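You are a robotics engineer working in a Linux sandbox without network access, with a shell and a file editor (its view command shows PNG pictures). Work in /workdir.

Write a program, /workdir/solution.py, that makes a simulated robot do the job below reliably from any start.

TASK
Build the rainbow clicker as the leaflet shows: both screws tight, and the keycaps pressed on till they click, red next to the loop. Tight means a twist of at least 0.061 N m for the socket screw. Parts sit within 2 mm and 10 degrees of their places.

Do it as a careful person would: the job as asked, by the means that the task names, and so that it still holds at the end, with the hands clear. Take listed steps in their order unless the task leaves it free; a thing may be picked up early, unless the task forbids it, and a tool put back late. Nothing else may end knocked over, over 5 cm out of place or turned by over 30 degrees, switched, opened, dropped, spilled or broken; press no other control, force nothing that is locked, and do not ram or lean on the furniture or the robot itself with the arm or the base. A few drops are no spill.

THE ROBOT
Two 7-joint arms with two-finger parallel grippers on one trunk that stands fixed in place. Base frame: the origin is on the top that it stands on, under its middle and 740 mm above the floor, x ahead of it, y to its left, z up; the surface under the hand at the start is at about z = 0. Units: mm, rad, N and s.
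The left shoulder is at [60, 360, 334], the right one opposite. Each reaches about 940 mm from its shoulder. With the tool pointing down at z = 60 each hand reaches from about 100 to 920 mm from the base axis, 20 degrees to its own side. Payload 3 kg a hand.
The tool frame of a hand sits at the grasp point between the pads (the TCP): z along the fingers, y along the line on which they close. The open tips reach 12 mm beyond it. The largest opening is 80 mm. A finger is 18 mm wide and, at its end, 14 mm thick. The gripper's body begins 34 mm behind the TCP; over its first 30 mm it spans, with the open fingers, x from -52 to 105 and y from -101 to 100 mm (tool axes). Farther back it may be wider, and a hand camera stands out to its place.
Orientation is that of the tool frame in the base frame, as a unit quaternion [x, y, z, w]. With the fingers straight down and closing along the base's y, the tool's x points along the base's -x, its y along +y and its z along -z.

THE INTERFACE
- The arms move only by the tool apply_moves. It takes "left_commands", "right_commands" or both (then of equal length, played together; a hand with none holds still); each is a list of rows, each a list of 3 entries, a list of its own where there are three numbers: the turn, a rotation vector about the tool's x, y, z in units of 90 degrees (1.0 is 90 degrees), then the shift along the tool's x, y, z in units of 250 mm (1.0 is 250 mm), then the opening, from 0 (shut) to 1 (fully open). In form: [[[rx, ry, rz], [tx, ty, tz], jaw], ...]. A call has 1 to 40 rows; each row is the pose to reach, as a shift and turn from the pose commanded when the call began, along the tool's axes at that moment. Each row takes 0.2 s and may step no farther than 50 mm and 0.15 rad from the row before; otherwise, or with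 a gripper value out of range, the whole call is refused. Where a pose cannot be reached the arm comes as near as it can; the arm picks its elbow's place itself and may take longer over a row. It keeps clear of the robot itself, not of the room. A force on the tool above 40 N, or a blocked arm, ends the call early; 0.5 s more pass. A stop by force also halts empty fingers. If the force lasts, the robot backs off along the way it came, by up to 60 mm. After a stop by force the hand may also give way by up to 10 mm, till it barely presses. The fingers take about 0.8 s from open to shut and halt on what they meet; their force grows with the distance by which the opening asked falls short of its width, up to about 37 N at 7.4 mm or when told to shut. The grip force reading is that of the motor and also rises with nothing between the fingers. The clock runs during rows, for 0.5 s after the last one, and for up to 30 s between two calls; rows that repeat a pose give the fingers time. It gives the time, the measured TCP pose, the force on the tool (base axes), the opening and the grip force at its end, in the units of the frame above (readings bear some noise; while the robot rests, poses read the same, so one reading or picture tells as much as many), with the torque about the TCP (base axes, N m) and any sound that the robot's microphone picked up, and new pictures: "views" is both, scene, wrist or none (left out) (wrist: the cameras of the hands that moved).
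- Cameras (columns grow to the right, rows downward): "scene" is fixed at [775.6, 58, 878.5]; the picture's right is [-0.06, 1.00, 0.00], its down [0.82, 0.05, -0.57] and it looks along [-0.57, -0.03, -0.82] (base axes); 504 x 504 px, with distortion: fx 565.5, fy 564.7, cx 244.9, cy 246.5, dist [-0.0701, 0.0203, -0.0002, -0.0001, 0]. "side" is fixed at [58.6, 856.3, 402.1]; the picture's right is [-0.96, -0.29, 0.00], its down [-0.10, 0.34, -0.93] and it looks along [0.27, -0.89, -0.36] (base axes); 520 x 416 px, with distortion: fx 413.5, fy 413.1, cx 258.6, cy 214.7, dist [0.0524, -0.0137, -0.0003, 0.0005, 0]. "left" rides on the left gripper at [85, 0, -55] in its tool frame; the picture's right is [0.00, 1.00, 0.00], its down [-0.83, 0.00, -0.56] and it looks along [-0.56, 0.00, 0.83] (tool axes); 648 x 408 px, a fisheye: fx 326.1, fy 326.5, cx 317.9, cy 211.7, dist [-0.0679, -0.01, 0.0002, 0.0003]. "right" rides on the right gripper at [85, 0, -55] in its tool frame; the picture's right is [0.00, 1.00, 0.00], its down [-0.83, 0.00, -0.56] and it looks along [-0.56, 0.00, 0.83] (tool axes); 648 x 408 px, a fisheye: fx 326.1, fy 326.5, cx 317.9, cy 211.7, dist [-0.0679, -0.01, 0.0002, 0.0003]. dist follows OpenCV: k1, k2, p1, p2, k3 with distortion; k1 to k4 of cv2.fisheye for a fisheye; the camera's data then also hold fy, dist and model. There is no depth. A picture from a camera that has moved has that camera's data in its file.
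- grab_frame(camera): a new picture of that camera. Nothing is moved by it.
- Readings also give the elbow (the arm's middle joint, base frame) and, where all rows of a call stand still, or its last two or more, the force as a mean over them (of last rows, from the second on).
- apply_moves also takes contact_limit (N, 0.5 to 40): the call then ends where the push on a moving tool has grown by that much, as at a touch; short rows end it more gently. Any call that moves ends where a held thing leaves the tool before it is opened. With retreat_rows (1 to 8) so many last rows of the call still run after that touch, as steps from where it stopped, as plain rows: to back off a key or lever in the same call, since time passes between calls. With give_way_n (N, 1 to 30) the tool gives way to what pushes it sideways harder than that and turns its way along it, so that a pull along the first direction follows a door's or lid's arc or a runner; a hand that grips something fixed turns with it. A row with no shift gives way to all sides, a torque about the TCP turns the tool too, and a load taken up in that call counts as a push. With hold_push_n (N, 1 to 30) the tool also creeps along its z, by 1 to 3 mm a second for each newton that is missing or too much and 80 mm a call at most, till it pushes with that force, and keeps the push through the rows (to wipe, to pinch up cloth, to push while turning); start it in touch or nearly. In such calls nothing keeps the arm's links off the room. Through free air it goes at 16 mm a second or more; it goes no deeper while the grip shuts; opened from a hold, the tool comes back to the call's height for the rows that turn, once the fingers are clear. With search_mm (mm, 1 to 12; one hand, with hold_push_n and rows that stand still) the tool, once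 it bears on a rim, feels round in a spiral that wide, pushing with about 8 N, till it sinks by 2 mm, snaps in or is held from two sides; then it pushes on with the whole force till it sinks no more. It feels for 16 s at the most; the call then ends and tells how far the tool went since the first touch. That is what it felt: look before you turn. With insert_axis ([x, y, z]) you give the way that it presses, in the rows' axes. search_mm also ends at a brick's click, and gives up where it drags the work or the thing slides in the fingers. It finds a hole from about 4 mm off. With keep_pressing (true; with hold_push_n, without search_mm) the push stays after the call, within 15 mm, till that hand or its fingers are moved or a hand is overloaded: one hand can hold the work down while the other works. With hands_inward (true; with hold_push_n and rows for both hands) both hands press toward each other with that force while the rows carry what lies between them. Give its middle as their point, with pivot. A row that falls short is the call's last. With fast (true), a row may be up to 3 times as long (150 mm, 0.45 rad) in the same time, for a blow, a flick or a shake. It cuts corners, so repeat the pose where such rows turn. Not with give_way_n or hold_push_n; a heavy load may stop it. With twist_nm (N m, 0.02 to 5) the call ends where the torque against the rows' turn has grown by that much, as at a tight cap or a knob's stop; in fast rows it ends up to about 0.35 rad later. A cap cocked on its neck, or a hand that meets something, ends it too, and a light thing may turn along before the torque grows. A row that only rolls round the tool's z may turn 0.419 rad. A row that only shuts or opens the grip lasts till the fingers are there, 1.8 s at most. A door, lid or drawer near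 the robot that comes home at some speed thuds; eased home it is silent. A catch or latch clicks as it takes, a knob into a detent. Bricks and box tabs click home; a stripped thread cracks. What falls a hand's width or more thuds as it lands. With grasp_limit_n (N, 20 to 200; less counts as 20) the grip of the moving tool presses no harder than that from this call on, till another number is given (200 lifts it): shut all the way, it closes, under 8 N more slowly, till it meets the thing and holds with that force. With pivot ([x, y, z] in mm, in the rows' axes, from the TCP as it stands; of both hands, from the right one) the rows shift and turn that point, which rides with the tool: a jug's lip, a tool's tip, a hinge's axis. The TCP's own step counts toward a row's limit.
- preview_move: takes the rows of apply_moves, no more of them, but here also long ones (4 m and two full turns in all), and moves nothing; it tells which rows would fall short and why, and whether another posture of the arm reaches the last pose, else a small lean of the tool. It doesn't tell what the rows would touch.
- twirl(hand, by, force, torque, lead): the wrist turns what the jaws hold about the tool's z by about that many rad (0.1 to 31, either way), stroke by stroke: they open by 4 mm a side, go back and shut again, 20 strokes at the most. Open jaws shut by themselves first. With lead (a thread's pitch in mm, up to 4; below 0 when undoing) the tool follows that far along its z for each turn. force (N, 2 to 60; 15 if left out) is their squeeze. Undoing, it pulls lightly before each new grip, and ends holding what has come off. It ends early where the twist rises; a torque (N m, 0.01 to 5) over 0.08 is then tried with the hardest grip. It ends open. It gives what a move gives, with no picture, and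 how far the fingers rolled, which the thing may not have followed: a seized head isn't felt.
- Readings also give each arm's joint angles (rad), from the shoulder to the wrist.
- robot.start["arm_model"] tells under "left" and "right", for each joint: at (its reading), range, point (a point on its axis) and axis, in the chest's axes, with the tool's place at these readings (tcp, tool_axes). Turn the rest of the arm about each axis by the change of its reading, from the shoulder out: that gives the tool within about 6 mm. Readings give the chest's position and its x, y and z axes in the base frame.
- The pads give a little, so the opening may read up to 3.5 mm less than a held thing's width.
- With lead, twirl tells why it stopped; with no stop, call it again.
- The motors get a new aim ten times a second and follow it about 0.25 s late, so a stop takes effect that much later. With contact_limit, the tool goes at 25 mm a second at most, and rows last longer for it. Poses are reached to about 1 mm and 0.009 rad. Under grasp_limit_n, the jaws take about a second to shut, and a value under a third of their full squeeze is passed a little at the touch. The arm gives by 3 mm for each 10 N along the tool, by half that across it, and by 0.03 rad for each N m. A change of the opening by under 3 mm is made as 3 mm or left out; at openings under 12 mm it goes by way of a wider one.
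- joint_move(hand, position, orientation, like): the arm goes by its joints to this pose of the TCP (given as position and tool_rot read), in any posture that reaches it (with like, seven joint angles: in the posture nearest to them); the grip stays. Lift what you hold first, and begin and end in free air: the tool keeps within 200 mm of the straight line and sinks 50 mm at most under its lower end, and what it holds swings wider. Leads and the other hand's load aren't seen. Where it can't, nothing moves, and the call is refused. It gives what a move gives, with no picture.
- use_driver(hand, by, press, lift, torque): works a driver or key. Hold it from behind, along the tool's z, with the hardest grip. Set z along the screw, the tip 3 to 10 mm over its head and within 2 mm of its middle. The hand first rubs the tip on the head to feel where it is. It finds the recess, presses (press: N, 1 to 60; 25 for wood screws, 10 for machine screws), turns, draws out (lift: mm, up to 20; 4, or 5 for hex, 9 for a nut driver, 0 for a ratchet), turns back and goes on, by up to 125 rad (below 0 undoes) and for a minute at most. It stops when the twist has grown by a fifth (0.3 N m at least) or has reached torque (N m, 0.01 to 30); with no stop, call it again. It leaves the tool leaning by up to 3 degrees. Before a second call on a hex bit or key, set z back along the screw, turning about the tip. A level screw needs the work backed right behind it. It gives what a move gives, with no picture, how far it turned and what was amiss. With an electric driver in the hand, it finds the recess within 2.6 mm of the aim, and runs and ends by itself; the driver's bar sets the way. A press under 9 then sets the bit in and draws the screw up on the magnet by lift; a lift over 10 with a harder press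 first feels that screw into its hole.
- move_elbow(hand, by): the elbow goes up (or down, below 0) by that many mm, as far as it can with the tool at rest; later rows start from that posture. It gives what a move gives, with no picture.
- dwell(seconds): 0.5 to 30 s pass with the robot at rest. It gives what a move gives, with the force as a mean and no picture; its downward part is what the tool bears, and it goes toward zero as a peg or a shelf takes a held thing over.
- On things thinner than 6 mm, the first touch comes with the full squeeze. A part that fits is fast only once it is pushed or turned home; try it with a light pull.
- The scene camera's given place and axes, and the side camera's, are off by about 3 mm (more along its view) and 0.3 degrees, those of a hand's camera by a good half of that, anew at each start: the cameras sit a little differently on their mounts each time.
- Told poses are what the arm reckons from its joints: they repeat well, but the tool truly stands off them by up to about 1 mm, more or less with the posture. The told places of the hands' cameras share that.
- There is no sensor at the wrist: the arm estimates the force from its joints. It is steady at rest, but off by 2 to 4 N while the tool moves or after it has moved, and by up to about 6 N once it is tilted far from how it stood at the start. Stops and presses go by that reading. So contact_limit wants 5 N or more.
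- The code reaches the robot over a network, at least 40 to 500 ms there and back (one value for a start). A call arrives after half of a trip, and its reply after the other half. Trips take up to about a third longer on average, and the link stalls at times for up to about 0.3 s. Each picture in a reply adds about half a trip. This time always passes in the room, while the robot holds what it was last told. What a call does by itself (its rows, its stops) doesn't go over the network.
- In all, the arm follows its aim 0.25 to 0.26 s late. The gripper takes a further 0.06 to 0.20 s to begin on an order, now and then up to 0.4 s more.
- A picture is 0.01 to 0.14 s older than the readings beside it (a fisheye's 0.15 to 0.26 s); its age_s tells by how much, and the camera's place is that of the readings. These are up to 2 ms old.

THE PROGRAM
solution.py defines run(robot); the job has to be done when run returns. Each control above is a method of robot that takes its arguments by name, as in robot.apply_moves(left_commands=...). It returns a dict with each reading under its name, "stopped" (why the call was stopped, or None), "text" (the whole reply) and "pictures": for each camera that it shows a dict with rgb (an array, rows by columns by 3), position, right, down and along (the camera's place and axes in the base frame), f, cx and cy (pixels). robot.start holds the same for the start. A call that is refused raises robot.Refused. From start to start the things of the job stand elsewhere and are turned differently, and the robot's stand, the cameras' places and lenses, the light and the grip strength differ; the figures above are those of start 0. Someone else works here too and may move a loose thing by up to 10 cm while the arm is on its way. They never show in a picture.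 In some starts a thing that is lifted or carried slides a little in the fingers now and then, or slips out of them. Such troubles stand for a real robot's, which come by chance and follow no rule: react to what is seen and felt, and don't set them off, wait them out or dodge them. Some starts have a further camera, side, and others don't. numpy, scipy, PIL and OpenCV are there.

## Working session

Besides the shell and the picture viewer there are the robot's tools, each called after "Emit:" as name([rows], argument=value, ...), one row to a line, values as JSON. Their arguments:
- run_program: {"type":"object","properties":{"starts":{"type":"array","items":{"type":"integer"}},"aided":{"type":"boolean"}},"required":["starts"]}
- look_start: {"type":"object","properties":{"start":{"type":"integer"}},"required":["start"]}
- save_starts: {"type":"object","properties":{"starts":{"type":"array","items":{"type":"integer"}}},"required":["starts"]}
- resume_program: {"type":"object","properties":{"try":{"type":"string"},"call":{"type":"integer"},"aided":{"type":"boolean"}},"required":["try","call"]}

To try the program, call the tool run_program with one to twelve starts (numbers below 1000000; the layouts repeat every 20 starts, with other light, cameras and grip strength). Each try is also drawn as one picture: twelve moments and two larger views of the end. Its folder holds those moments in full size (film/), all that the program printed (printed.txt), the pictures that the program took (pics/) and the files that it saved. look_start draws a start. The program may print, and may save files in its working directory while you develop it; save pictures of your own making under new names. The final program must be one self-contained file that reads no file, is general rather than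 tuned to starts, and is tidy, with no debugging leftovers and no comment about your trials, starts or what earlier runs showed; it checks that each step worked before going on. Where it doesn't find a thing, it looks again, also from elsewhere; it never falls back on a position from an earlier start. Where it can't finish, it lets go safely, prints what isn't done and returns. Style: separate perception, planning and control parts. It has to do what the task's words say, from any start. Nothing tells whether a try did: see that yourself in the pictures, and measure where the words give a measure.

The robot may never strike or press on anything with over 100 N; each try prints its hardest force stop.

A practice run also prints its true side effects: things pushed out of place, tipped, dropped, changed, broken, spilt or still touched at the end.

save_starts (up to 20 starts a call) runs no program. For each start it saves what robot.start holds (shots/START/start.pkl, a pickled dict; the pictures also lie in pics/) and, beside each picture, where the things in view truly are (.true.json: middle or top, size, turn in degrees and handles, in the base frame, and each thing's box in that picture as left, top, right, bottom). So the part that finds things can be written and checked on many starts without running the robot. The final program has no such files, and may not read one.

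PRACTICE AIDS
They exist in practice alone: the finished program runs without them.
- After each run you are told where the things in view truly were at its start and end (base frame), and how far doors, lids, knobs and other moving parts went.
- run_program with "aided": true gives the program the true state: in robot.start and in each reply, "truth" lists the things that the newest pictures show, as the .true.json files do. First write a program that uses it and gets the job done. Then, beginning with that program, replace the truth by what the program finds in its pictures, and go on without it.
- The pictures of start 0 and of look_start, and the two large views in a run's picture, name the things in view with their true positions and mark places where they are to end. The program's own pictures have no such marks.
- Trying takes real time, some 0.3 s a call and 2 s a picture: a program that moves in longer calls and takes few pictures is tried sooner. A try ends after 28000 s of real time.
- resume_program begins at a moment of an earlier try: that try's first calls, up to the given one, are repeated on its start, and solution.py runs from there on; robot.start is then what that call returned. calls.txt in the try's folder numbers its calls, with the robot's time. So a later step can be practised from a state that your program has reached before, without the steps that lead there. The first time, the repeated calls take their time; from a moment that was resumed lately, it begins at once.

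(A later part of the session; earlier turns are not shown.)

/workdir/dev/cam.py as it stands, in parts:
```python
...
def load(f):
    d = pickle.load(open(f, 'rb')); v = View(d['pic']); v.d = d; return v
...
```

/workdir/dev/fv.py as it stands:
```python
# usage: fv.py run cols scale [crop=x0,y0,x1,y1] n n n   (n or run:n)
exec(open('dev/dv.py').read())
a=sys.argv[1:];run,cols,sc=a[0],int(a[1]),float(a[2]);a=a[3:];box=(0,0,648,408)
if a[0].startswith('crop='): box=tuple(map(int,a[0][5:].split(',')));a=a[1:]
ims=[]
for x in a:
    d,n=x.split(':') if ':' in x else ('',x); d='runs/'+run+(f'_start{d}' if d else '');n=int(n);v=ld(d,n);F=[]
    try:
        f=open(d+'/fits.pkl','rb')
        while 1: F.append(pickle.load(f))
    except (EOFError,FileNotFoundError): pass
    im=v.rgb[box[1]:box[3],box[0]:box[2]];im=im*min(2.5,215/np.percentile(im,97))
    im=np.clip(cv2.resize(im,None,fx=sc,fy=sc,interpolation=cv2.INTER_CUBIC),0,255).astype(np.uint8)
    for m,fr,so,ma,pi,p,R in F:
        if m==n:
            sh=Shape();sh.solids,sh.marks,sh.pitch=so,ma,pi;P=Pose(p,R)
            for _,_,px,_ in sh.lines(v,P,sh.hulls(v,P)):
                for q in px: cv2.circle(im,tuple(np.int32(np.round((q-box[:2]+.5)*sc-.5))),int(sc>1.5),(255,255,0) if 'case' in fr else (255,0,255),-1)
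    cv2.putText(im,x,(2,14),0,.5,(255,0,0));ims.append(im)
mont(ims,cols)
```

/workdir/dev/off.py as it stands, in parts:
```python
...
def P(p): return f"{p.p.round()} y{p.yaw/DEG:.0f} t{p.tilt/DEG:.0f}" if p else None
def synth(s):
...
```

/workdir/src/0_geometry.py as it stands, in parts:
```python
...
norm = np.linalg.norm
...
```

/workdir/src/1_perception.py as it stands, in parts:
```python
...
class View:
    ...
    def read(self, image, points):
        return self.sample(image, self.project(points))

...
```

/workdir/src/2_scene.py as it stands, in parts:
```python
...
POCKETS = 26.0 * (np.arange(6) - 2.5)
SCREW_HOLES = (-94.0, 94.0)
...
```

```bash
cd /workdir && for s in 0 1 9 10 16; do echo == $s; grep -n -m2 -B5 -A4 "no way to park" runs/027_start$s/log.txt | cut -c1-230 | head -16; done
```

```text
== 0
61- 458.1   take lay the switch down right c10 [ 285.04 -164.98   27.71] y-150.0 t180.0 [-0.   0.5  1.   2.6  2.1 -0.5 -1.8] cpu2.9
62- 461.8     press 4 went 4.1 to 19.45 [1.  0.8 2.5] 12.8
63- 478.1   take see the switch right c3 [ 302.88 -155.22   71.65] y-150.0 t180.0 [-0.1  0.5  1.   2.5  2.2 -0.5 -1.9] cpu8.5
64- 485.6   take see the switch right c3 [ 285.56 -185.22   71.65] y90.0 t180.0 [ 0.2  0.3  0.6  2.6  2.6 -0.4 -0.3] cpu3.1
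65- 486.8   fit switch [36, 37] [ 285.28 -165.04    7.45] y30.1 t0.0 s0.67 True TRUE [0.7 1.  0.2] y-150.0 t0
66: 486.8 SETBACK found no way to park v37
67- 486.8    elbow [ 0.19  0.32  0.6   2.55  2.63 -0.37 -0.32] [ 0.19  0.32  0.6   2.55  2.63 -0.37 -0.32]
68- 493.3 SETBACK the right arm cannot get out of the way v37
69- 500.6   take see the switch right c3 [ 285.28 -185.04   71.75] y90.0 t180.0 [-0.   0.4  0.9  2.6  2.3 -0.4  0. ] cpu5.1
70- 508.7   take see the switch right c5 [ 265.28 -210.04   71.75] y-0.0 t180.0 [ 0.2  0.3  0.6  2.7  2.6 -0.3  1.3] cpu3.3
71: 509.8 SETBACK found no way to park v39
72- 509.8    elbow [ 0.16  0.26  0.62  2.66  2.63 -0.3   1.26] [ 0.16  0.26  0.62  2.66  2.63 -0.3   1.26]
73- 516.5 SETBACK the right arm cannot get out of the way v39
74- 532.2   take see the switch right c5 [ 265.29 -210.11   71.75] y-0.0 t180.0 [-0.1  0.3  0.9  2.7  2.4 -0.3  1.6] cpu10.7
75- 541.6   take see the switch right c5 [ 245.47 -136.14   71.75] y30.0 t180.0 [ 0.1  0.4  1.   2.6  2.2 -0.5  1.4] cpu5.9
== 1
33- 203.2     measure_case v26 d [-0.04  0.02  0.  ] [-0.  -0.   0.1] ag0.69 es0.70 
34- 207.5     press 5.1 went 4.7 to 32.07 [-0.4  0.1  2.5] 13.0
35- 208.8     press 2.4 went 1.8 to 30.27 [0.4 0.1 3.9] 13.0
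36- 212.8     sits v27 d [0.35 0.04 0.  ] [-0.  -0.  -0.2] ag0.72 es0.76 
37- 212.8 STEP 3 insert_switch -13.0 real 780
38: 212.8 SETBACK found no way to park v27
39- 212.8    elbow [ 0.65  0.3   0.39  2.6  -0.4   0.28 -3.25] [ 0.65  0.3   0.39  2.6  -0.4   0.28 -3.25]
40- 232.0    posture right True [ 0.78 -0.38  0.31  2.43  0.13  1.07 -3.65] [-0.51 -0.61  0.    2.4  -0.    1.35 -0.51] [-0.54 -0.61  0.02  2.4   0.01  1.35 -0.52]
41- 235.7   take see the switch left c0 [278.82 191.59  49.86] y150.0 t150.0 [-0.1  0.2  0.6  2.7 -0.1  0.7  0.2] cpu0.2
42- 242.7   take see the switch left c51 [335.93 173.85  66.92] y120.0 t120.0 [ 0.2  0.6  0.5  2.2 -0.5  1.5  0.1] cpu3.1
--
66- 344.6 STEP 5 insert_switch 39.0 real 901
67- 349.0   take see the switch left c2 [335.56 255.81  52.18] y-150.0 t165.0 [-1.5 -0.4  2.   2.8  1.1  0.6 -0. ] cpu0.7
68- 356.2   take see the switch left c11 [329.   244.45  52.18] y90.0 t165.0 [-1.3 -0.3  2.   2.9  0.2  0.2 -1.1] cpu0.9
69- 357.3   fit switch [38, 39] [285.01 272.74   7.03] y-84.7 t123.0 s0.68 True TRUE [ 0.7  0.5 -1. ] y-85.0 t123
70- 357.3 SETBACK found no way to take the switch v39
== 9
53- 318.2 STEP 4 insert_switch 13.0 real 854
54- 318.2    elbow [-0.37  0.62  1.16  2.65 -1.24  0.6  -2.85] [ 0.4   0.22  0.52  2.75 -0.49  0.23 -3.34]
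55- 328.1   take see the switch left c0 [248.82 111.59  50.9 ] y150.0 t150.0 [0.7 0.2 0.1 2.6 0.2 0.8 0.2] cpu0.4
56- 336.9   take see the switch left c25 [255.   139.08  71.57] y-90.0 t165.0 [ 0.5  0.   0.3  2.9 -0.4  0.5 -3.5] cpu0.5
57- 338.1   fit switch [33, 34] [209.95 134.41   4.27] y88.3 t0.0 s0.66 True TRUE [ 0.  -0.4 -0.6] y1.0 t0
58: 338.1 SETBACK found no way to park v34
59- 338.1    elbow [ 0.53  0.02  0.33  2.9  -0.41  0.46 -3.46] [ 0.53  0.02  0.33  2.9  -0.41  0.46 -3.46]
60- 359.3    posture left True [ 1.09 -0.69 -0.12  2.65 -0.22  1.41 -3.65] [-0.51 -0.61  0.    2.4   0.    1.35 -0.51] [-0.5  -0.61 -0.01  2.4  -0.    1.35 -0.51]
61- 365.3   take take the switch right c0 [209.95 134.41  23.67] y178.3 t180.0 [-1.  -0.7  2.3  2.2  1.   0.6  0.7] cpu0.4
62- 367.3     pick v35 d [ 0.02 -0.05  0.  ] [ 0.  -0.   2.9] ag0.72 es0.84 TRUE [ 0.1 -0.5 -0.6] y1.0 t0
--
66- 384.9     measure_case v36 d [-0.07 -0.02  0.  ] [-0.   0.  -0.1] ag0.88 es0.76 
67- 389.5     press 5.5 went 5.8 to 30.93 [-0.3 -0.9  0.8] 12.9
68- 392.1     press 1.7 went 0.6 to 30.33 [-0.1 -0.8  3. ] 12.9
69- 397.1     sits v37 d [ 0.04 -0.16  0.  ] [ 0.   0.  -0.2] ag0.84 es0.88 
70- 397.1 STEP 5 insert_switch 39.0 real 916
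== 10
1-   0.0 STEP 0 <lambda>  real 0
2-  80.0   take touch the case left c0 [245.8   31.27  27.26] y-86.1 t180.0 [-0.   0.4  0.9  2.7 -1.   0.3 -2.9] cpu0.0
3-  84.7     press 6 went 2.8 to 28.04 [-1.3  0.1  4.5] 11.7
4-  86.2   felt left 0.2 case z 15.46
5:  86.2 SETBACK found no way to park v17
6-  86.2    elbow [-0.01  0.39  0.84  2.69 -1.01  0.34 -2.87] [ 0.45  0.26  0.47  2.74 -0.58  0.2  -3.17]
7- 106.1    posture left True [ 1.05 -0.54  0.01  2.58  0.01  1.1  -3.59] [-0.51 -0.61 -0.    2.4  -0.    1.35 -0.51] [-0.5  -0.61 -0.02  2.4  -0.01  1.35 -0.5 ]
8- 118.8   take touch the case right c0 [245.8   31.27  27.26] y-86.1 t180.0 [-1.1 -0.5  2.3  2.5  0.9  0.4 -1.2] cpu7.7
9- 124.0     press 6 went 2.9 to 27.74 [ 1.4 -0.4  4.5] 12.3
--
41- 265.9   take lay the switch down right c68 [154.03   6.99   7.71] y-120.0 t136.0 [ 1.4  0.5 -0.1  2.2  0.2  1.2  0. ] cpu2.3
42- 269.7     press 4 went 3.5 to 7.27 [-2.5 -0.9  1.6] 14.7
43- 275.0   take see the switch right c2 [211.88 -17.04  42.41] y-150.0 t150.0 [ 1.3  0.4 -0.2  2.4  0.5  0.8  0.2] cpu0.1
44- 279.4   take see the switch right c5 [199.53   4.7   59.78] y120.0 t180.0 [ 1.8  0.2 -0.4  2.7  0.5  0.2  1.9] cpu0.1
45- 280.5   fit switch [27, 28] [155.21   2.84  -8.47] y63.1 t0.0 s0.65 True TRUE [-0.2  0.2  0.2] y64.0 t0
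46: 280.5 SETBACK found no way to park v28
== 16
1-   0.0 STEP 0 <lambda>  real 0
2-  71.7   take touch the case left c0 [255.75  46.41  30.44] y-89.4 t180.0 [ 0.   0.3  0.8  2.7 -0.9  0.3 -3. ] cpu0.0
3-  75.8     press 6 went 2.5 to 28.76 [-1.  -0.8  5.4] 11.8
4-  77.1   felt left 0.92 case z 18.64
5:  77.1 SETBACK found no way to park v17
6-  77.1    elbow [ 0.    0.33  0.8   2.73 -0.91  0.29 -3.02] [ 0.14  0.28  0.69  2.74 -0.79  0.25 -3.11]
7-  95.4    posture left True [-1.26  0.79  2.39  2.57 -0.53  1.25 -3.22] [-0.51 -0.61 -0.    2.4   0.    1.35 -0.51] [-0.52 -0.61  0.    2.4   0.    1.35 -0.52]
8- 100.0   take touch the case right c0 [255.75  46.41  30.44] y-89.4 t180.0 [ 0.5  0.4  0.5  2.5 -0.6  0.3 -0.1] cpu0.1
9- 104.0     press 6 went 2.4 to 28.66 [ 1.7 -0.2  5.8] 11.3
```

```bash
cd /workdir && python -c "
import pickle
d=pickle.load(open('runs/027_start18/v093.pkl','rb'))
for t in d['truth']:
    if 'screw' in t['name'] or 'case' in t['name']: print(t)
"; grep -n "LEAFLET_" src/2_scene.py | head; cat dev/dv.py
```

```text
{'name': 'socket screw', 'centre': [211.0, -213.0, 21.0], 'size': [8.0, 8.0, 17.0], 'yaw': 7.0, 'tilt': 0, 'foot_top_z': [12.0, 29.0]}
{'name': 'socket screw', 'centre': [191.0, -26.0, 21.0], 'size': [8.0, 8.0, 17.0], 'yaw': -123.0, 'tilt': 0, 'foot_top_z': [12.0, 29.0]}
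{'name': 'hex screwdriver', 'centre': [362.0, -338.0, 107.0], 'size': [27.0, 23.0, 105.0], 'yaw': -83.0, 'tilt': 1, 'foot_top_z': [54.0, 160.0]}
101:LEAFLET_WIDTH, LEAFLET_HEIGHT, LEAFLET_LEAN = 420.0, 305.0, 30 * DEG
107:        side = LEAFLET_WIDTH / 2 - inset
112:        axes = np.array([leaning(yaw, LEAFLET_LEAN) for yaw in trial[:, 2]])
122:    return Pose([*best[:2], kit.p[2] - MAT_THICKNESS], leaning(best[2], LEAFLET_LEAN))
import glob,pickle,sys,time
exec(compile(''.join(open(f).read() for f in sorted(glob.glob('/workdir/src/*.py'))),'sol','exec'))
np.set_printoptions(precision=2,suppress=True,linewidth=170)
def old(f):
    d=pickle.load(open(f,'rb'));v=View(d['pic'],d['hand'],Pose(d['p'],d['R']),d['width']);v.d=d;return v
def save(im,f='/workdir/pics/a.png'): im=np.clip(im,0,255).astype(np.uint8);cv2.imwrite(f,np.ascontiguousarray(im[...,::-1]) if im.ndim==3 else im)
def mont(ims,c):
    ims=list(ims)+[ims[0]*0]*(-len(ims)%c);save(np.vstack([np.hstack(ims[i:i+c]) for i in range(0,len(ims),c)]))
def drawbox(im,v,b,col=(255,0,0)):
    P=b.points()
    for i in range(8):
        for k in (1,2,4):
            if not i&k: cv2.polylines(im,[np.int32(v.project(np.linspace(P[i],P[i|k],12)))],False,col)
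def crop(v,c,items=(),r=18,n=240,text='',gain=True):
    uv=v.project(c);h=r*v.scale(c);k=n/(2*h);M=np.float32([[k,0,n/2-k*uv[0]],[0,k,n/2-k*uv[1]]])
    im=cv2.warpAffine(v.rgb,M,(n,n),flags=cv2.INTER_CUBIC)
    if gain: im=im*min(3,200/np.percentile(im,97))
    im=np.clip(im,0,255).astype(np.uint8)
    for sh,p in items:
        for _,_,px,_ in sh.lines(v,p,sh.hulls(v,p)):
            for q in px: cv2.circle(im,tuple(np.int32(np.round((q-uv)*k+n/2))),1,(255,0,255),-1)
    cv2.putText(im,text,(2,12),0,.42,(255,255,0));return im
def ld(d,n):
    x=pickle.load(open(f'{d}/v{n:03d}.pkl','rb'));v=View(x['pic'],x['hand'],Pose(x['p'],x['R']),x['width']);v.correct(x['mount'],x['gains']);v.d=x;v.n=n;return v
def wld(d,n):
    x=ld(d,n).d;kit=Pose(*x['kit']);cal={}
    for f in sorted(glob.glob(d+'/v*.pkl'))[::-1]:
        y=pickle.load(open(f,'rb'));cal.setdefault(y['hand'],(y['mount'],y['gains']))
        if len(cal)==2:break
    V=[ld(d,k) for k in range(2*len(SURVEY))]
    for v in V:v.correct(*cal[v.hand])
    return World(kit,find_leaflet(V,kit),find_cloths(V,kit)),V
MID={'switch':9.3,'screw':8.5}
```

```bash
cd /workdir && cat dev/t_plan.py dev/census.py; cat > /tmp/t1.py <<'E'
exec(open('/workdir/dev/off.py').read())
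for s in range(20):
    w,H=synth(s)
    r=lambda p:int(np.hypot(p[0]-60,abs(p[1])-360))
    print(s,'kit',P(w.kit),'holes r',[r(w.case([x,0,0])) for x in SCREW_HOLES],'pock',[r(w.case([x,0,0])) for x in (POCKETS[0],POCKETS[-1])],'holder',w.holder.p[:2].round(),r(w.holder.p),'pole',int(min(norm(w.case([x,0,0])[:2]) for x in np.linspace(-94,94,9))))
E
python /tmp/t1.py
```

```text
import os
exec(open('/workdir/dev/off.py').read())
def best(H,opts):
    b=(np.inf,None)
    for o in sorted(opts,key=lambda o:o.cost):
        if o.cost>b[0]: break
        c=H.least_cost([o])
        if c<b[0]: b=(c,o)
    return b
for s in map(int,sys.argv[1:]):
    w,H=synth(s);out=[]
    for x in SCREW_HOLES:
        t=time.time();f=H.fees(DRIVER,partial(H.strokes,[x,0,DRIVEN_TIP]));t=time.time()-t;c,o=best(H,H.final_grasps(w.parts[1],f))
        if not o: out.append('NONE');continue
        c2,o2=best(H,H.strokes([x,0,DRIVEN_TIP],o.hand,Part(DRIVER,None,held=o.poses[1].inverse@w.holder)))
        out.append(f'{o.hand[0]} t{180-o.poses[1].tilt/DEG:.0f} c{c:.0f} n{len(o2.poses)-2} c{c2:.0f} {t:.0f}s |')
    if os.environ.get('DRV'): print(s,*out,flush=True);continue
    for p in sorted(w.parts[2:],key=lambda p:([SWITCH,SCREW].index(p.kind) if p.kind in(SWITCH,SCREW) else 2,-np.hypot(p.place[0]-60,abs(p.place[1])-360))):
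        if not p.ready or H.least_cost(H.final_grasps(p,{(h,p.kind.holds[0]):0 for h in HANDS}))>80:
            t=time.time();c,o=best(H,list(itertools.islice(H.interim_grasps(p),20)));t=time.time()-t
            if c>200 or t>8: out.append(f"\n    {p.kind.name[-6:]}{p.place[:2].round()}t{p.pose.tilt/DEG:.0f} c{c:.0f} "+(f"{o.hand[0]} t{180-o.poses[1].tilt/DEG:.0f} {o.poses[1].inverse(p.place).round()}" if o else '')+f" {t:.0f}s")
        w.parts.remove(p)
    print(s,*out,flush=True)
import glob,json,pickle,numpy as np,os
def census():
    if os.path.exists('/workdir/dev/census.pkl'): return pickle.load(open('/workdir/dev/census.pkl','rb'))
    C={}
    for s in range(20):
        T=[]
        def add(ts):
            for t in ts or []:
                if 'centre' in t and not any(u['name']==t['name'] and np.linalg.norm(np.subtract(u['centre'],t['centre']))<12 for u in T): T.append(t)
        for f in glob.glob(f'/workdir/shots/{s}/pics/*.true.json'):
            x=json.load(open(f)); add(x if isinstance(x,list) else x.get('things'))
        for d in glob.glob(f'/workdir/runs/*_start{s}'):
            for f in sorted(glob.glob(d+'/v0*.pkl'))[:8]:
                try: add(pickle.load(open(f,'rb')).get('truth'))
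                except Exception as e: pass
        C[s]=T
    pickle.dump(C,open('/workdir/dev/census.pkl','wb'));return C
if __name__=='__main__':
    for s,T in census().items():
        o=[]
        for t in T:
            x,y,z=t['centre'];r=np.hypot(x-60,abs(y)-360)
            if r<200 or x<130 or abs(y)>420 or x>500: o.append(f"{t['name'].split()[-1][:6]}({x:.0f},{y:.0f},{z:.0f})r{r:.0f}t{t.get('tilt')}")
        c=[t for t in T if t['name']=='clicker case']
        print(s,len(T),c and c[0]['centre'],' '.join(o))
0 kit [272.  28.   8.] y-85 t0 holes r [313, 367] pock [337, 390] holder [ 427. -194.] 403 pole 273
1 kit [248. -12.   3.] y-93 t0 holes r [338, 313] pock [362, 337] holder [ 371. -254.] 328 pole 248
2 kit [ 252. -136.    5.] y-85 t0 holes r [367, 239] pock [343, 254] holder [ 407. -358.] 347 pole 247
3 kit [284. -98.   4.] y-84 t0 holes r [414, 288] pock [392, 303] holder [ 443. -318.] 385 pole 274
4 kit [260. -53.  -1.] y-96 t0 holes r [382, 286] pock [405, 310] holder [ 370. -300.] 315 pole 264
5 kit [273.  52.   6.] y-97 t0 holes r [310, 376] pock [328, 403] holder [ 378. -198.] 357 pole 264
6 kit [198. -14.   7.] y-97 t0 holes r [317, 282] pock [342, 309] holder [ 303. -264.] 261 pole 198
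7 kit [249.  34.   7.] y-94 t0 holes r [303, 351] pock [324, 377] holder [ 367. -210.] 342 pole 246
8 kit [270.  54.   6.] y-93 t0 holes r [302, 380] pock [322, 405] holder [ 393. -188.] 374 pole 266
9 kit [253.  23.   4.] y-91 t0 holes r [311, 346] pock [334, 371] holder [ 384. -215.] 354 pole 252
10 kit [246.  32.  -1.] y-86 t0 holes r [295, 354] pock [320, 378] holder [ 397. -193.] 376 pole 247
11 kit [262.  -3.   1.] y-84 t0 holes r [331, 338] pock [357, 359] holder [ 421. -223.] 386 pole 260
12 kit [210. 148.   6.] y-88 t0 holes r [188, 342] pock [208, 316] holder [353. -82.] 403 pole 220
13 kit [ 244. -189.    3.] y-89 t0 holes r [322, 201] pock [298, 213] holder [ 383. -421.] 328 pole 260
14 kit [239.  27.  -1.] y-87 t0 holes r [295, 346] pock [320, 370] holder [ 386. -200.] 363 pole 240
15 kit [262.   3.   7.] y-91 t0 holes r [332, 335] pock [356, 359] holder [ 393. -235.] 355 pole 262
16 kit [256.  46.   3.] y-89 t0 holes r [293, 369] pock [315, 394] holder [ 395. -186.] 377 pole 256
17 kit [251.  38.   6.] y-87 t0 holes r [294, 362] pock [318, 385] holder [ 398. -189.] 378 pole 252
18 kit [ 201. -120.    1.] y-83 t0 holes r [357, 211] pock [332, 229] holder [ 363. -337.] 304 pole 191
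19 kit [236.  20.   1.] y-95 t0 holes r [307, 331] pock [330, 358] holder [ 350. -226.] 319 pole 233
```

```bash
cd /workdir && awk '/STEP 5/,/STEP 7/' runs/027_start13/log.txt | cut -c1-200 | head -24; echo; awk '/STEP 10/,/STEP 11/' runs/027_start13/log.txt | cut -c1-200 | head -50
```

```text
 357.2 STEP 5 insert_switch 39.0 real 924
 364.1   take see the switch left c1 [282.   100.45  52.32] y90.0 t165.0 [ 0.7  0.2  0.1  2.7 -0.4  0.5 -0.3] cpu0.3
 367.5   take see the switch left c21 [219.    51.26  59.07] y90.0 t120.0 [ 1.   0.6  0.2  2.2 -0.4  1.5 -0. ] cpu0.1
 368.4   fit switch [41, 42] [283.16 135.15  -4.63] y-11.1 t0.0 s0.71 True TRUE [-0.2  0.9 -0.7] y168.0 t0
 376.2   take take the switch left c0 [283.16 135.15  14.77] y-11.1 t180.0 [ 0.7  0.2  0.   2.9 -0.   0.  -2.5] cpu1.8
 377.1     pick v43 d [-0.19  0.18  0.  ] [ 0.  -0.  -1.2] ag0.42 es0.81 TRUE [-0.   0.6 -0.7] y168.0 t0
 385.4     grip 13.0 [-0.2  0.9  1. ] 28.6
 391.3   take bring the switch to its place left c-9 [ 243.57 -225.61   34.4 ] y90.5 t179.9 [ 1.5  0.6 -0.2  2.   0.2  0.6 -0.4] cpu0.1
 392.2     fit_hold v44 d [-0.19 -0.33  0.  ] [ 0. -0.  0.] ag0.57 es0.89 TRUE [-0.3 -0.1 -0.7] y-90.0 t0
 392.2     measure_case v44 d [ 0.25  0.08 -0.  ] [ 0.   0.  -0.3] ag0.67 es0.90 
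 399.6     press 5.5 went 5.7 to 31.83 [0.7 0.2 0.6] 13.0
 401.8     press 1.8 went 0.5 to 31.33 [1.5 0.1 2.4] 13.0
 405.3     sits v45 d [-0.13  0.03  0.  ] [0.  0.  0.5] ag0.65 es0.86 
 405.3 STEP 6 insert_switch 65.0 real 967
 405.3 SETBACK neither hand can bring the switch to its place v45
 407.5 SETBACK neither hand can bring the switch to its place v45
 409.1 SETBACK neither hand can bring the switch to its place v45
 410.6 SETBACK neither hand can bring the switch to its place v45
 410.6 SETBACK neither hand can bring the switch to its place v45
 410.6 SETBACK neither hand can bring the switch to its place v45
 410.6 SETBACK neither hand can bring the switch to its place v45
 410.6 GIVEUP NoWay('neither hand can bring the switch to its place')
 410.6 STEP 7 mount_plate  real 970

 672.6 STEP 10 tighten -94.0 real 1258
 683.2   take see the screwdriver right c4 [ 370.63 -349.01   88.55] y-120.0 t120.0 [ 0.4  0.3 -0.   2.5 -0.6  1.3 -0.2] cpu0.1
 687.5   take see the screwdriver right c3 [ 398.11 -411.42  133.37] y-150.0 t180.0 [ 0.2 -0.2 -0.4  2.9 -0.2  0.4 -0.6] cpu0.2
 690.5   take take the screwdriver right c23 [ 381.45 -421.11   88.37] y-150.7 t180.0 [ 0.1 -0.2 -0.4  2.9 -0.2  0.4 -0.6] cpu0.1
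 691.5     pick v74 d [-0.23  0.02  0.  ] [-0.  -0.   0.2] ag0.51 es0.39 TRUE [-0.7  0.  -0.9] y-89.0 t0
 700.3     grip 23.8 [ 0.7  2.  -1.3] 27.6
 709.0    STOP right the held thing left the tool thud, thud [-0.9  1.1 -0.7] 0.0
 709.0 SETBACK the right arm was stopped: stopped in row 24 (right hand): the held thing left the tool; the commanded pose is now the measured one v74
 711.3    elbow [ 0.92 -1.01 -0.38  2.77 -0.33  1.37 -2.06] [ 0.65 -0.95 -0.16  2.78 -0.14  1.31 -2.25]
 721.2   take see the screwdriver right c0 [ 327.33 -202.12  116.01] y-120.0 t150.0 [ 0.3  0.   0.3  2.7 -0.3  1.  -0.2] cpu0.5
 724.2   take see the screwdriver right c34 [ 372.7  -213.52   88.56] y-120.0 t120.0 [ 0.4  0.5  0.3  2.2 -0.4  1.5 -0.1] cpu0.3
 727.5   take see the screwdriver right c1 [ 425.98 -294.16   63.32] y-150.0 t165.0 [ 0.   0.2  0.2  2.6 -0.2  0.6 -0.1] cpu0.1
 734.2   take see the screwdriver right c20 [ 392.52 -313.47   73.68] y30.0 t165.0 [-0.1  0.1  0.2  2.7 -0.2  0.6 -3.3] cpu0.1
 735.1   fit screwdriver [77, 78] [ 337.18 -273.12   15.32] y150.1 t90.0 s0.79 True TRUE [-1.9  0.6 -0.3] y57.0 t90
 735.1 SETBACK found no way to take the screwdriver v78
 742.6   take get at the screwdriver right c132 [ 406.23 -315.63   21.91] y148.4 t150.0 [-0.   0.3  0.1  2.6  0.4  0.8  0.3] cpu0.1
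 743.6     pick v79 d [-0.1  0.1  0. ] [-0.2 -0.   0. ] ag0.70 es0.50 TRUE [-2.   0.6 -0.3] y57.0 t90
 749.9     grip 25.9 [-1.7  0.8  0.5] 28.2
 751.5 SETBACK found no way to the holder v79
 752.6 SETBACK found no way to the holder v79
 760.4 SETBACK found no way to the holder v79
 765.8 SETBACK found no way to the holder v79
 773.9 SETBACK found no way to the holder v79
 780.3 SETBACK found no way to the holder v79
 786.3 SETBACK found no way to the holder v79
 795.6 GIVEUP NoWay('found no way to the holder')
 796.8 SETBACK found no way to the holder v79
 798.0 SETBACK found no way to the holder v79
 799.1 SETBACK found no way to the holder v79
 799.1 STEP 11 tighten 94.0 real 1411
```

```bash
cd /workdir && cat src/1_perception.py | sed -n 95,355p
```

```text
        return cv2.cvtColor(self.smooth, cv2.COLOR_RGB2HSV)

    @cached_property
    def backdrop(self):
        """The picture with the small things taken out of it."""
        return cv2.medianBlur(np.clip(self.rgb, 0, 255).astype(np.uint8), 81).astype(np.float32)

    def glitter(self):
        """How surely each pixel lies in fine detail that is more than grain and runs more than one way."""
        light = cv2.GaussianBlur(self.smooth, (0, 0), 2)
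        detail = (self.smooth - light) / (light.mean(2, keepdims=True) + 25)
        dx, dy = cv2.Sobel(detail, -1, 1, 0) / 8, cv2.Sobel(detail, -1, 0, 1) / 8
        xx, yy, xy = (cv2.GaussianBlur((a * b).sum(2), (0, 0), 2) for a, b in ((dx, dx), (dy, dy), (dx, dy)))
        weakest = np.sqrt(np.maximum(0, 0.47 * (xx + yy) - np.hypot((xx - yy) / 2, xy)))
        grain = np.median(weakest[self.clear > 0]) + 0.001
        return ramp(weakest, 1.1 * grain, 2.8 * grain)

    def paint(self, name):
        """How surely each pixel shows a paint, from 0 to 1."""
        if name not in self.maps:
            hue, saturation, value = cv2.split(self.hsv)
            if name == "black":
                sure = ramp(value / (self.backdrop.max(2) + 1), 0.62, 0.38) * ramp(saturation, 0.6, 0.4)
            elif name == "plain":
                sure = ramp(saturation, 0.42, 0.22)
            elif name == "grey":
                sure = self.paint("plain") * (1 - self.paint("black"))
            elif name == "steel":
                sure = 0.35 + 0.45 * self.glitter()
            else:
                low, high, least = PAINTS[name]
                beyond = np.abs(wrap(hue - (low + high) / 2, 360)) - (high - low) / 2
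                sure = ramp(beyond, 2, -2) * ramp(saturation, least - 0.07, least + 0.07)
                sure = sure * ramp(saturation * value, 5, 11)
            self.maps[name] = np.float32(sure * self.clear)
        return self.maps[name]

    @cached_property
    def edges(self):
        """For each direction across an edge, how surely each pixel lies on such an edge."""
        light = cv2.GaussianBlur(self.smooth.mean(2), (0, 0), 4) + 25
        dx, dy = (cv2.Sobel(self.smooth, -1, *order) / 8 / light[..., None] for order in ((1, 0), (0, 1)))
        angles = np.arange(EDGE_DIRECTIONS) * np.pi / EDGE_DIRECTIONS
        slope = np.array([norm(dx * np.float32(np.cos(a)) + dy * np.float32(np.sin(a)), axis=2) for a in angles])
        along = np.roll(slope, EDGE_DIRECTIONS // 2, 0)
        return np.float32((slope - along) / (slope + along + 0.07) * self.clear)


# ======================================================================================
# Perception: shapes and how they are fitted to pictures
# ======================================================================================

def ring(radius, z, sides=16, x=0.0):
    angles = np.arange(sides) * 2 * np.pi / sides
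    return np.c_[x + radius * np.cos(angles), radius * np.sin(angles), np.full(sides, z)]


def hexagon(radius, z):
    return ring(radius, z, 6)[:, [1, 0, 2]]


def oblong(length, width, z, corner=0.0, x=0.0):
    signs = np.array([(1, 1), (-1, 1), (-1, -1), (1, -1)])
    angles = (np.arange(4)[:, None] + (np.linspace(0, 1, 4) if corner else 0)) * np.pi / 2
    arcs = corner * np.stack([np.cos(angles), np.sin(angles)], -1)
    flat = ((signs * (np.array([length, width]) / 2 - corner))[:, None] + arcs).reshape(-1, 2)
    return np.c_[flat + [x, 0], np.full(len(flat), z)]


def square(side, z, corner=0.0, x=0.0):
    return oblong(side, side, z, corner, x)


def walk(loop, pitch):
    """Evenly spaced points on a closed line, and its direction at each."""
    steps = np.roll(loop, -1, 0) - loop
    ends = np.cumsum(norm(steps, axis=1))
    at = np.arange(pitch / 2, ends[-1], pitch)
    index = np.searchsorted(ends, at)
    directions = unit(steps)[index]
    return loop[index] + steps[index] - directions * (ends[index] - at)[:, None], directions


def depth_inside(hull, pixels):
    """How far pixels lie within a convex polygon; below 0 outside."""
    steps = unit(np.roll(hull, -1, 0) - hull)
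    inward = np.c_[-steps[:, 1], steps[:, 0]]
    return (pixels @ inward.T - (hull * inward).sum(1)).min(1)


def edge_layers(normals):
    """Which of a view's edge maps goes with each direction across a line."""
    return np.int32(np.round(np.arctan2(normals[:, 1], normals[:, 0]) / np.pi * EDGE_DIRECTIONS)) % EDGE_DIRECTIONS


class Shape:
    """Convex painted solids, in stacks that stand along x, and lines that show on faces turned up."""

    def __init__(self, solids=(), marks=(), pitch=1.5):
        self.solids = [(paint, np.vstack(loops)) for paint, *loops in solids]
        self.marks = [np.vstack(x) for x in zip(*(walk(loop, pitch) for loop in marks))]
        self.pitch = pitch

    def hulls(self, view, pose):
        """Each solid's paint, outline in its own frame and outline in pixels, nearest first."""
        eye = pose.inverse(view.camera.p)

        def remoteness(solid):
            low, high = solid[1].min(0), solid[1].max(0)
            aside = np.inf if high[0] - low[0] > 50 else abs(round((low[0] + high[0]) / 2) - eye[0])
            return aside, max(low[2] - eye[2], eye[2] - high[2])

        hulls = []
        for paint, corners in sorted(self.solids, key=remoteness):
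            pixels = view.project(pose(corners))
            order = cv2.convexHull(np.float32(pixels), returnPoints=False)[:, 0]
            hulls.append((paint, corners[order], pixels[order]))
        return hulls

    def lines(self, view, pose, hulls):
        """The lines that show: paint within, own points, pixels and outward normals of each."""
        found = [(paint, *walk(loop, self.pitch), hulls[:index] + [h for h in hulls[index + 1:] if h[0] == paint])
                 for index, (paint, loop, _) in enumerate(hulls)]
        if self.marks and pose.inverse(view.camera.p)[2] > self.marks[0][:, 2].max():
            found.append((None, *self.marks, [h for h in hulls if h[1][:, 2].max() > self.marks[0][0, 2] + 0.3]))
        for paint, points, directions, nearer in found:
            pixels = view.project(pose(points))
            for _, _, hull in nearer:
                shown = depth_inside(hull, pixels) < 0.1
                points, directions, pixels = points[shown], directions[shown], pixels[shown]
            if len(points):
                along = unit(view.project(pose(points + 0.1 * directions)) - pixels)
                yield paint, points, pixels, np.c_[along[:, 1], -along[:, 0]]

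    def agreement(self, view, pose, shifts=np.zeros((1, 3))):
        """How well the picture bears out the shape at this pose, for each of some small shifts."""
        height, width = view.clear.shape
        moves = np.int32(np.round(view.project(pose.p + shifts) - view.project(pose.p))) @ [1, width]

        def total(image, pixels, layer=0):
            index = np.int32(np.round(pixels)) @ [1, width] + layer * height * width
            return image.ravel().take(index[:, None] + moves, mode="clip").sum(0, dtype=float)

        hulls = self.hulls(view, pose)
        edge = length = fill = area = 0
        for _, _, pixels, normals in self.lines(view, pose, hulls):
            edge += total(view.edges, pixels, edge_layers(normals))
            length += 0.7 * total(view.clear, pixels) + 0.3 * len(pixels)
        if hulls:
            every = np.vstack([hull for _, _, hull in hulls])
            step = self.pitch * view.scale(pose.p)
            grid = lattice(*[np.arange(low, high, step) for low, high in zip(every.min(0), every.max(0))])
            for paint, _, hull in hulls:
                within = depth_inside(hull, grid) > 0
                fill += total(view.paint(paint), grid[within]) - 0.6 * total(view.clear, grid[within])
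                area += within.sum()
                grid = grid[~within]
        return edge / (length + 1e-9) + fill / (area + 1e-9)

    def misfit(self, view, pose, reach):
        """Finds the picture's edges within `reach` pixels of the shape's lines.

        Gives the matched points, the pixels that each moves per mm along the base's axes, the
        pixels that it has to move, and how many points were in sight.
        """
        steps = np.arange(-reach - 2, reach + 2.01, 0.5)
        terms, in_sight = [], 0
        for paint, points, pixels, normals in self.lines(view, pose, self.hulls(view, pose)):
            scan = pixels[:, None] + normals[:, None] * steps[:, None]
            aside = (normals[:, ::-1] * [1, -1])[:, None]
            colour = sum(view.sample(view.smooth, scan + k * aside) for k in (-1, 0, 1)) / 3
            slope = norm(colour[:, 4:-2] - colour[:, 2:-4], axis=2) / (colour.mean((1, 2))[:, None] + 25)
            before, here, after = slope[:, :-2], slope[:, 1:-1], slope[:, 2:]
            merit = np.sqrt(here) * (here >= before) * (here >= after) * (here > 0.045)
            merit *= np.exp(-0.5 * (steps[4:-4] / reach) ** 2)
            if paint in PAINTS:
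                sure = view.sample(view.paint(paint), scan)
                merit *= ramp(sure[:, :-8] - sure[:, 8:], 0.1, 0.7)
            elif paint == "black":
                merit *= colour[:, 5:-3].sum(2) > colour[:, 3:-5].sum(2)
            best = np.arange(len(points)), merit.argmax(1)
            peak = (before[best] - after[best]) / (before[best] - 2 * here[best] + after[best] - 1e-9)
            offset = steps[4:-4][best[1]] + 0.25 * np.clip(peak, -1, 1)
            shown = view.sample(view.clear, scan[:, 1:-1]).all(1)
            in_sight += shown.sum()
            world = pose(points)
            gain = ((view.project(world[:, None] + 0.1 * np.eye(3)) - pixels[:, None]) * normals[:, None]).sum(2)
            terms.append(np.c_[world, gain * 10, offset][shown & (merit[best] > 0)])
        terms = np.vstack(terms + [np.zeros((0, 7))])
        return terms[:, :3], terms[:, 3:6], terms[:, 6], in_sight


def twist_gains(frame, points, gains):
    """How edge points move in a picture when a frame that carries them is nudged."""
    return np.c_[gains @ frame.R, cross(points - frame.p, gains) @ frame.R]


def robust_weights(offsets, reach):
    return 1 / (1 + (offsets / max(0.5, reach / 3)) ** 2)


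# How far a pose may be drawn along and about the base's axes.
FREE = (3, 3, 3, 0.3, 0.3, 0.3)
LEVEL = (3, 3, 0.01, 1e-4, 1e-4, 0.3)


def align(views, shape, pose, slack=FREE, reaches=(3, 3, 2, 2, 1.5), axes=np.eye(3)):
    """Draws a pose onto the edges in the views. `slack` is how far it may be off along and about `axes`."""
    stiffness, moved = np.diag(1 / np.square(slack)), np.zeros(6)
    for reach in reaches:
        frame = Pose(pose.p, axes)
        matrix, pull = stiffness.copy(), -stiffness @ moved
        for view in views:
            points, gains, offsets, _ = shape.misfit(view, pose, reach)
            rows = twist_gains(frame, points, gains)
            weighted = rows.T * robust_weights(offsets, reach)
            matrix += weighted @ rows
            pull += weighted @ offsets
        twist = np.linalg.solve(matrix, pull)
        pose, moved = frame.nudged(twist) @ frame.inverse @ pose, moved + twist
    return pose


def edge_share(views, shape, pose):
    """The share of the shape's lines in sight that lie on an edge of the picture."""
    misfits = [shape.misfit(view, pose, 2) for view in views]
    return sum((np.abs(m[2]) < 1).sum() for m in misfits) / max(8, sum(m[3] for m in misfits))


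def agreement(views, shape, pose, shifts=np.zeros((1, 3))):
    return np.mean([shape.agreement(view, pose, shifts) for view in views], 0)


def search(views, shape, poses, shifts, keep=1):
    """The best few of the poses, each moved by the shift that suits it best."""
    ranked = []
    for pose in poses:
        scores = agreement(views, shape, pose, shifts)
        ranked.append((scores.max(), pose.shifted(shifts[scores.argmax()])))
    return [pose for _, pose in sorted(ranked, key=lambda entry: -entry[0])[:keep]]


def sweep(views, shape, pose, span=12.0):
    """Slides a level shape by up to `span`, and turns it a little, to where its lines lie best on edges."""
    for step, count in ((1.5, int(span / 1.5)), (0.5, 3)):
        across = step * np.arange(-count, count + 1)
        trials = lattice(across, across, step / 100 * np.arange(-4, 5))
        merits = -1e-3 * norm(trials, axis=1)
        for view in views:
            lines = list(shape.lines(view, pose, shape.hulls(view, pose)))
            points, normals = (np.vstack([line[k] for line in lines]) for k in (1, 3))
            size = 1 + 2 * int(step * view.scale(pose(points)).max() / 2 + 0.3)
            edges = np.array([cv2.dilate(layer, np.ones((size, size))) * view.clear for layer in view.edges])
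            moved = points + trials[:, None] * [1, 1, 0] + trials[:, None, 2:] * cross(UP, points)
            pixels = np.clip(np.int32(np.round(view.project(pose(moved)))), 0, np.array(view.clear.shape[::-1]) - 1)
            merits += edges[edge_layers(normals), pixels[..., 1], pixels[..., 0]] @ view.scale(pose(points))
        x, y, angle = trials[merits.argmax()]
        pose = pose.nudged([x, y, 0, 0, 0, angle])
    return pose
```

```bash
cd /workdir && python dev/fv.py 027 2 1 9:83 9:85 18:91 18:92 10:177 10:179
```

```text
(no output)
```

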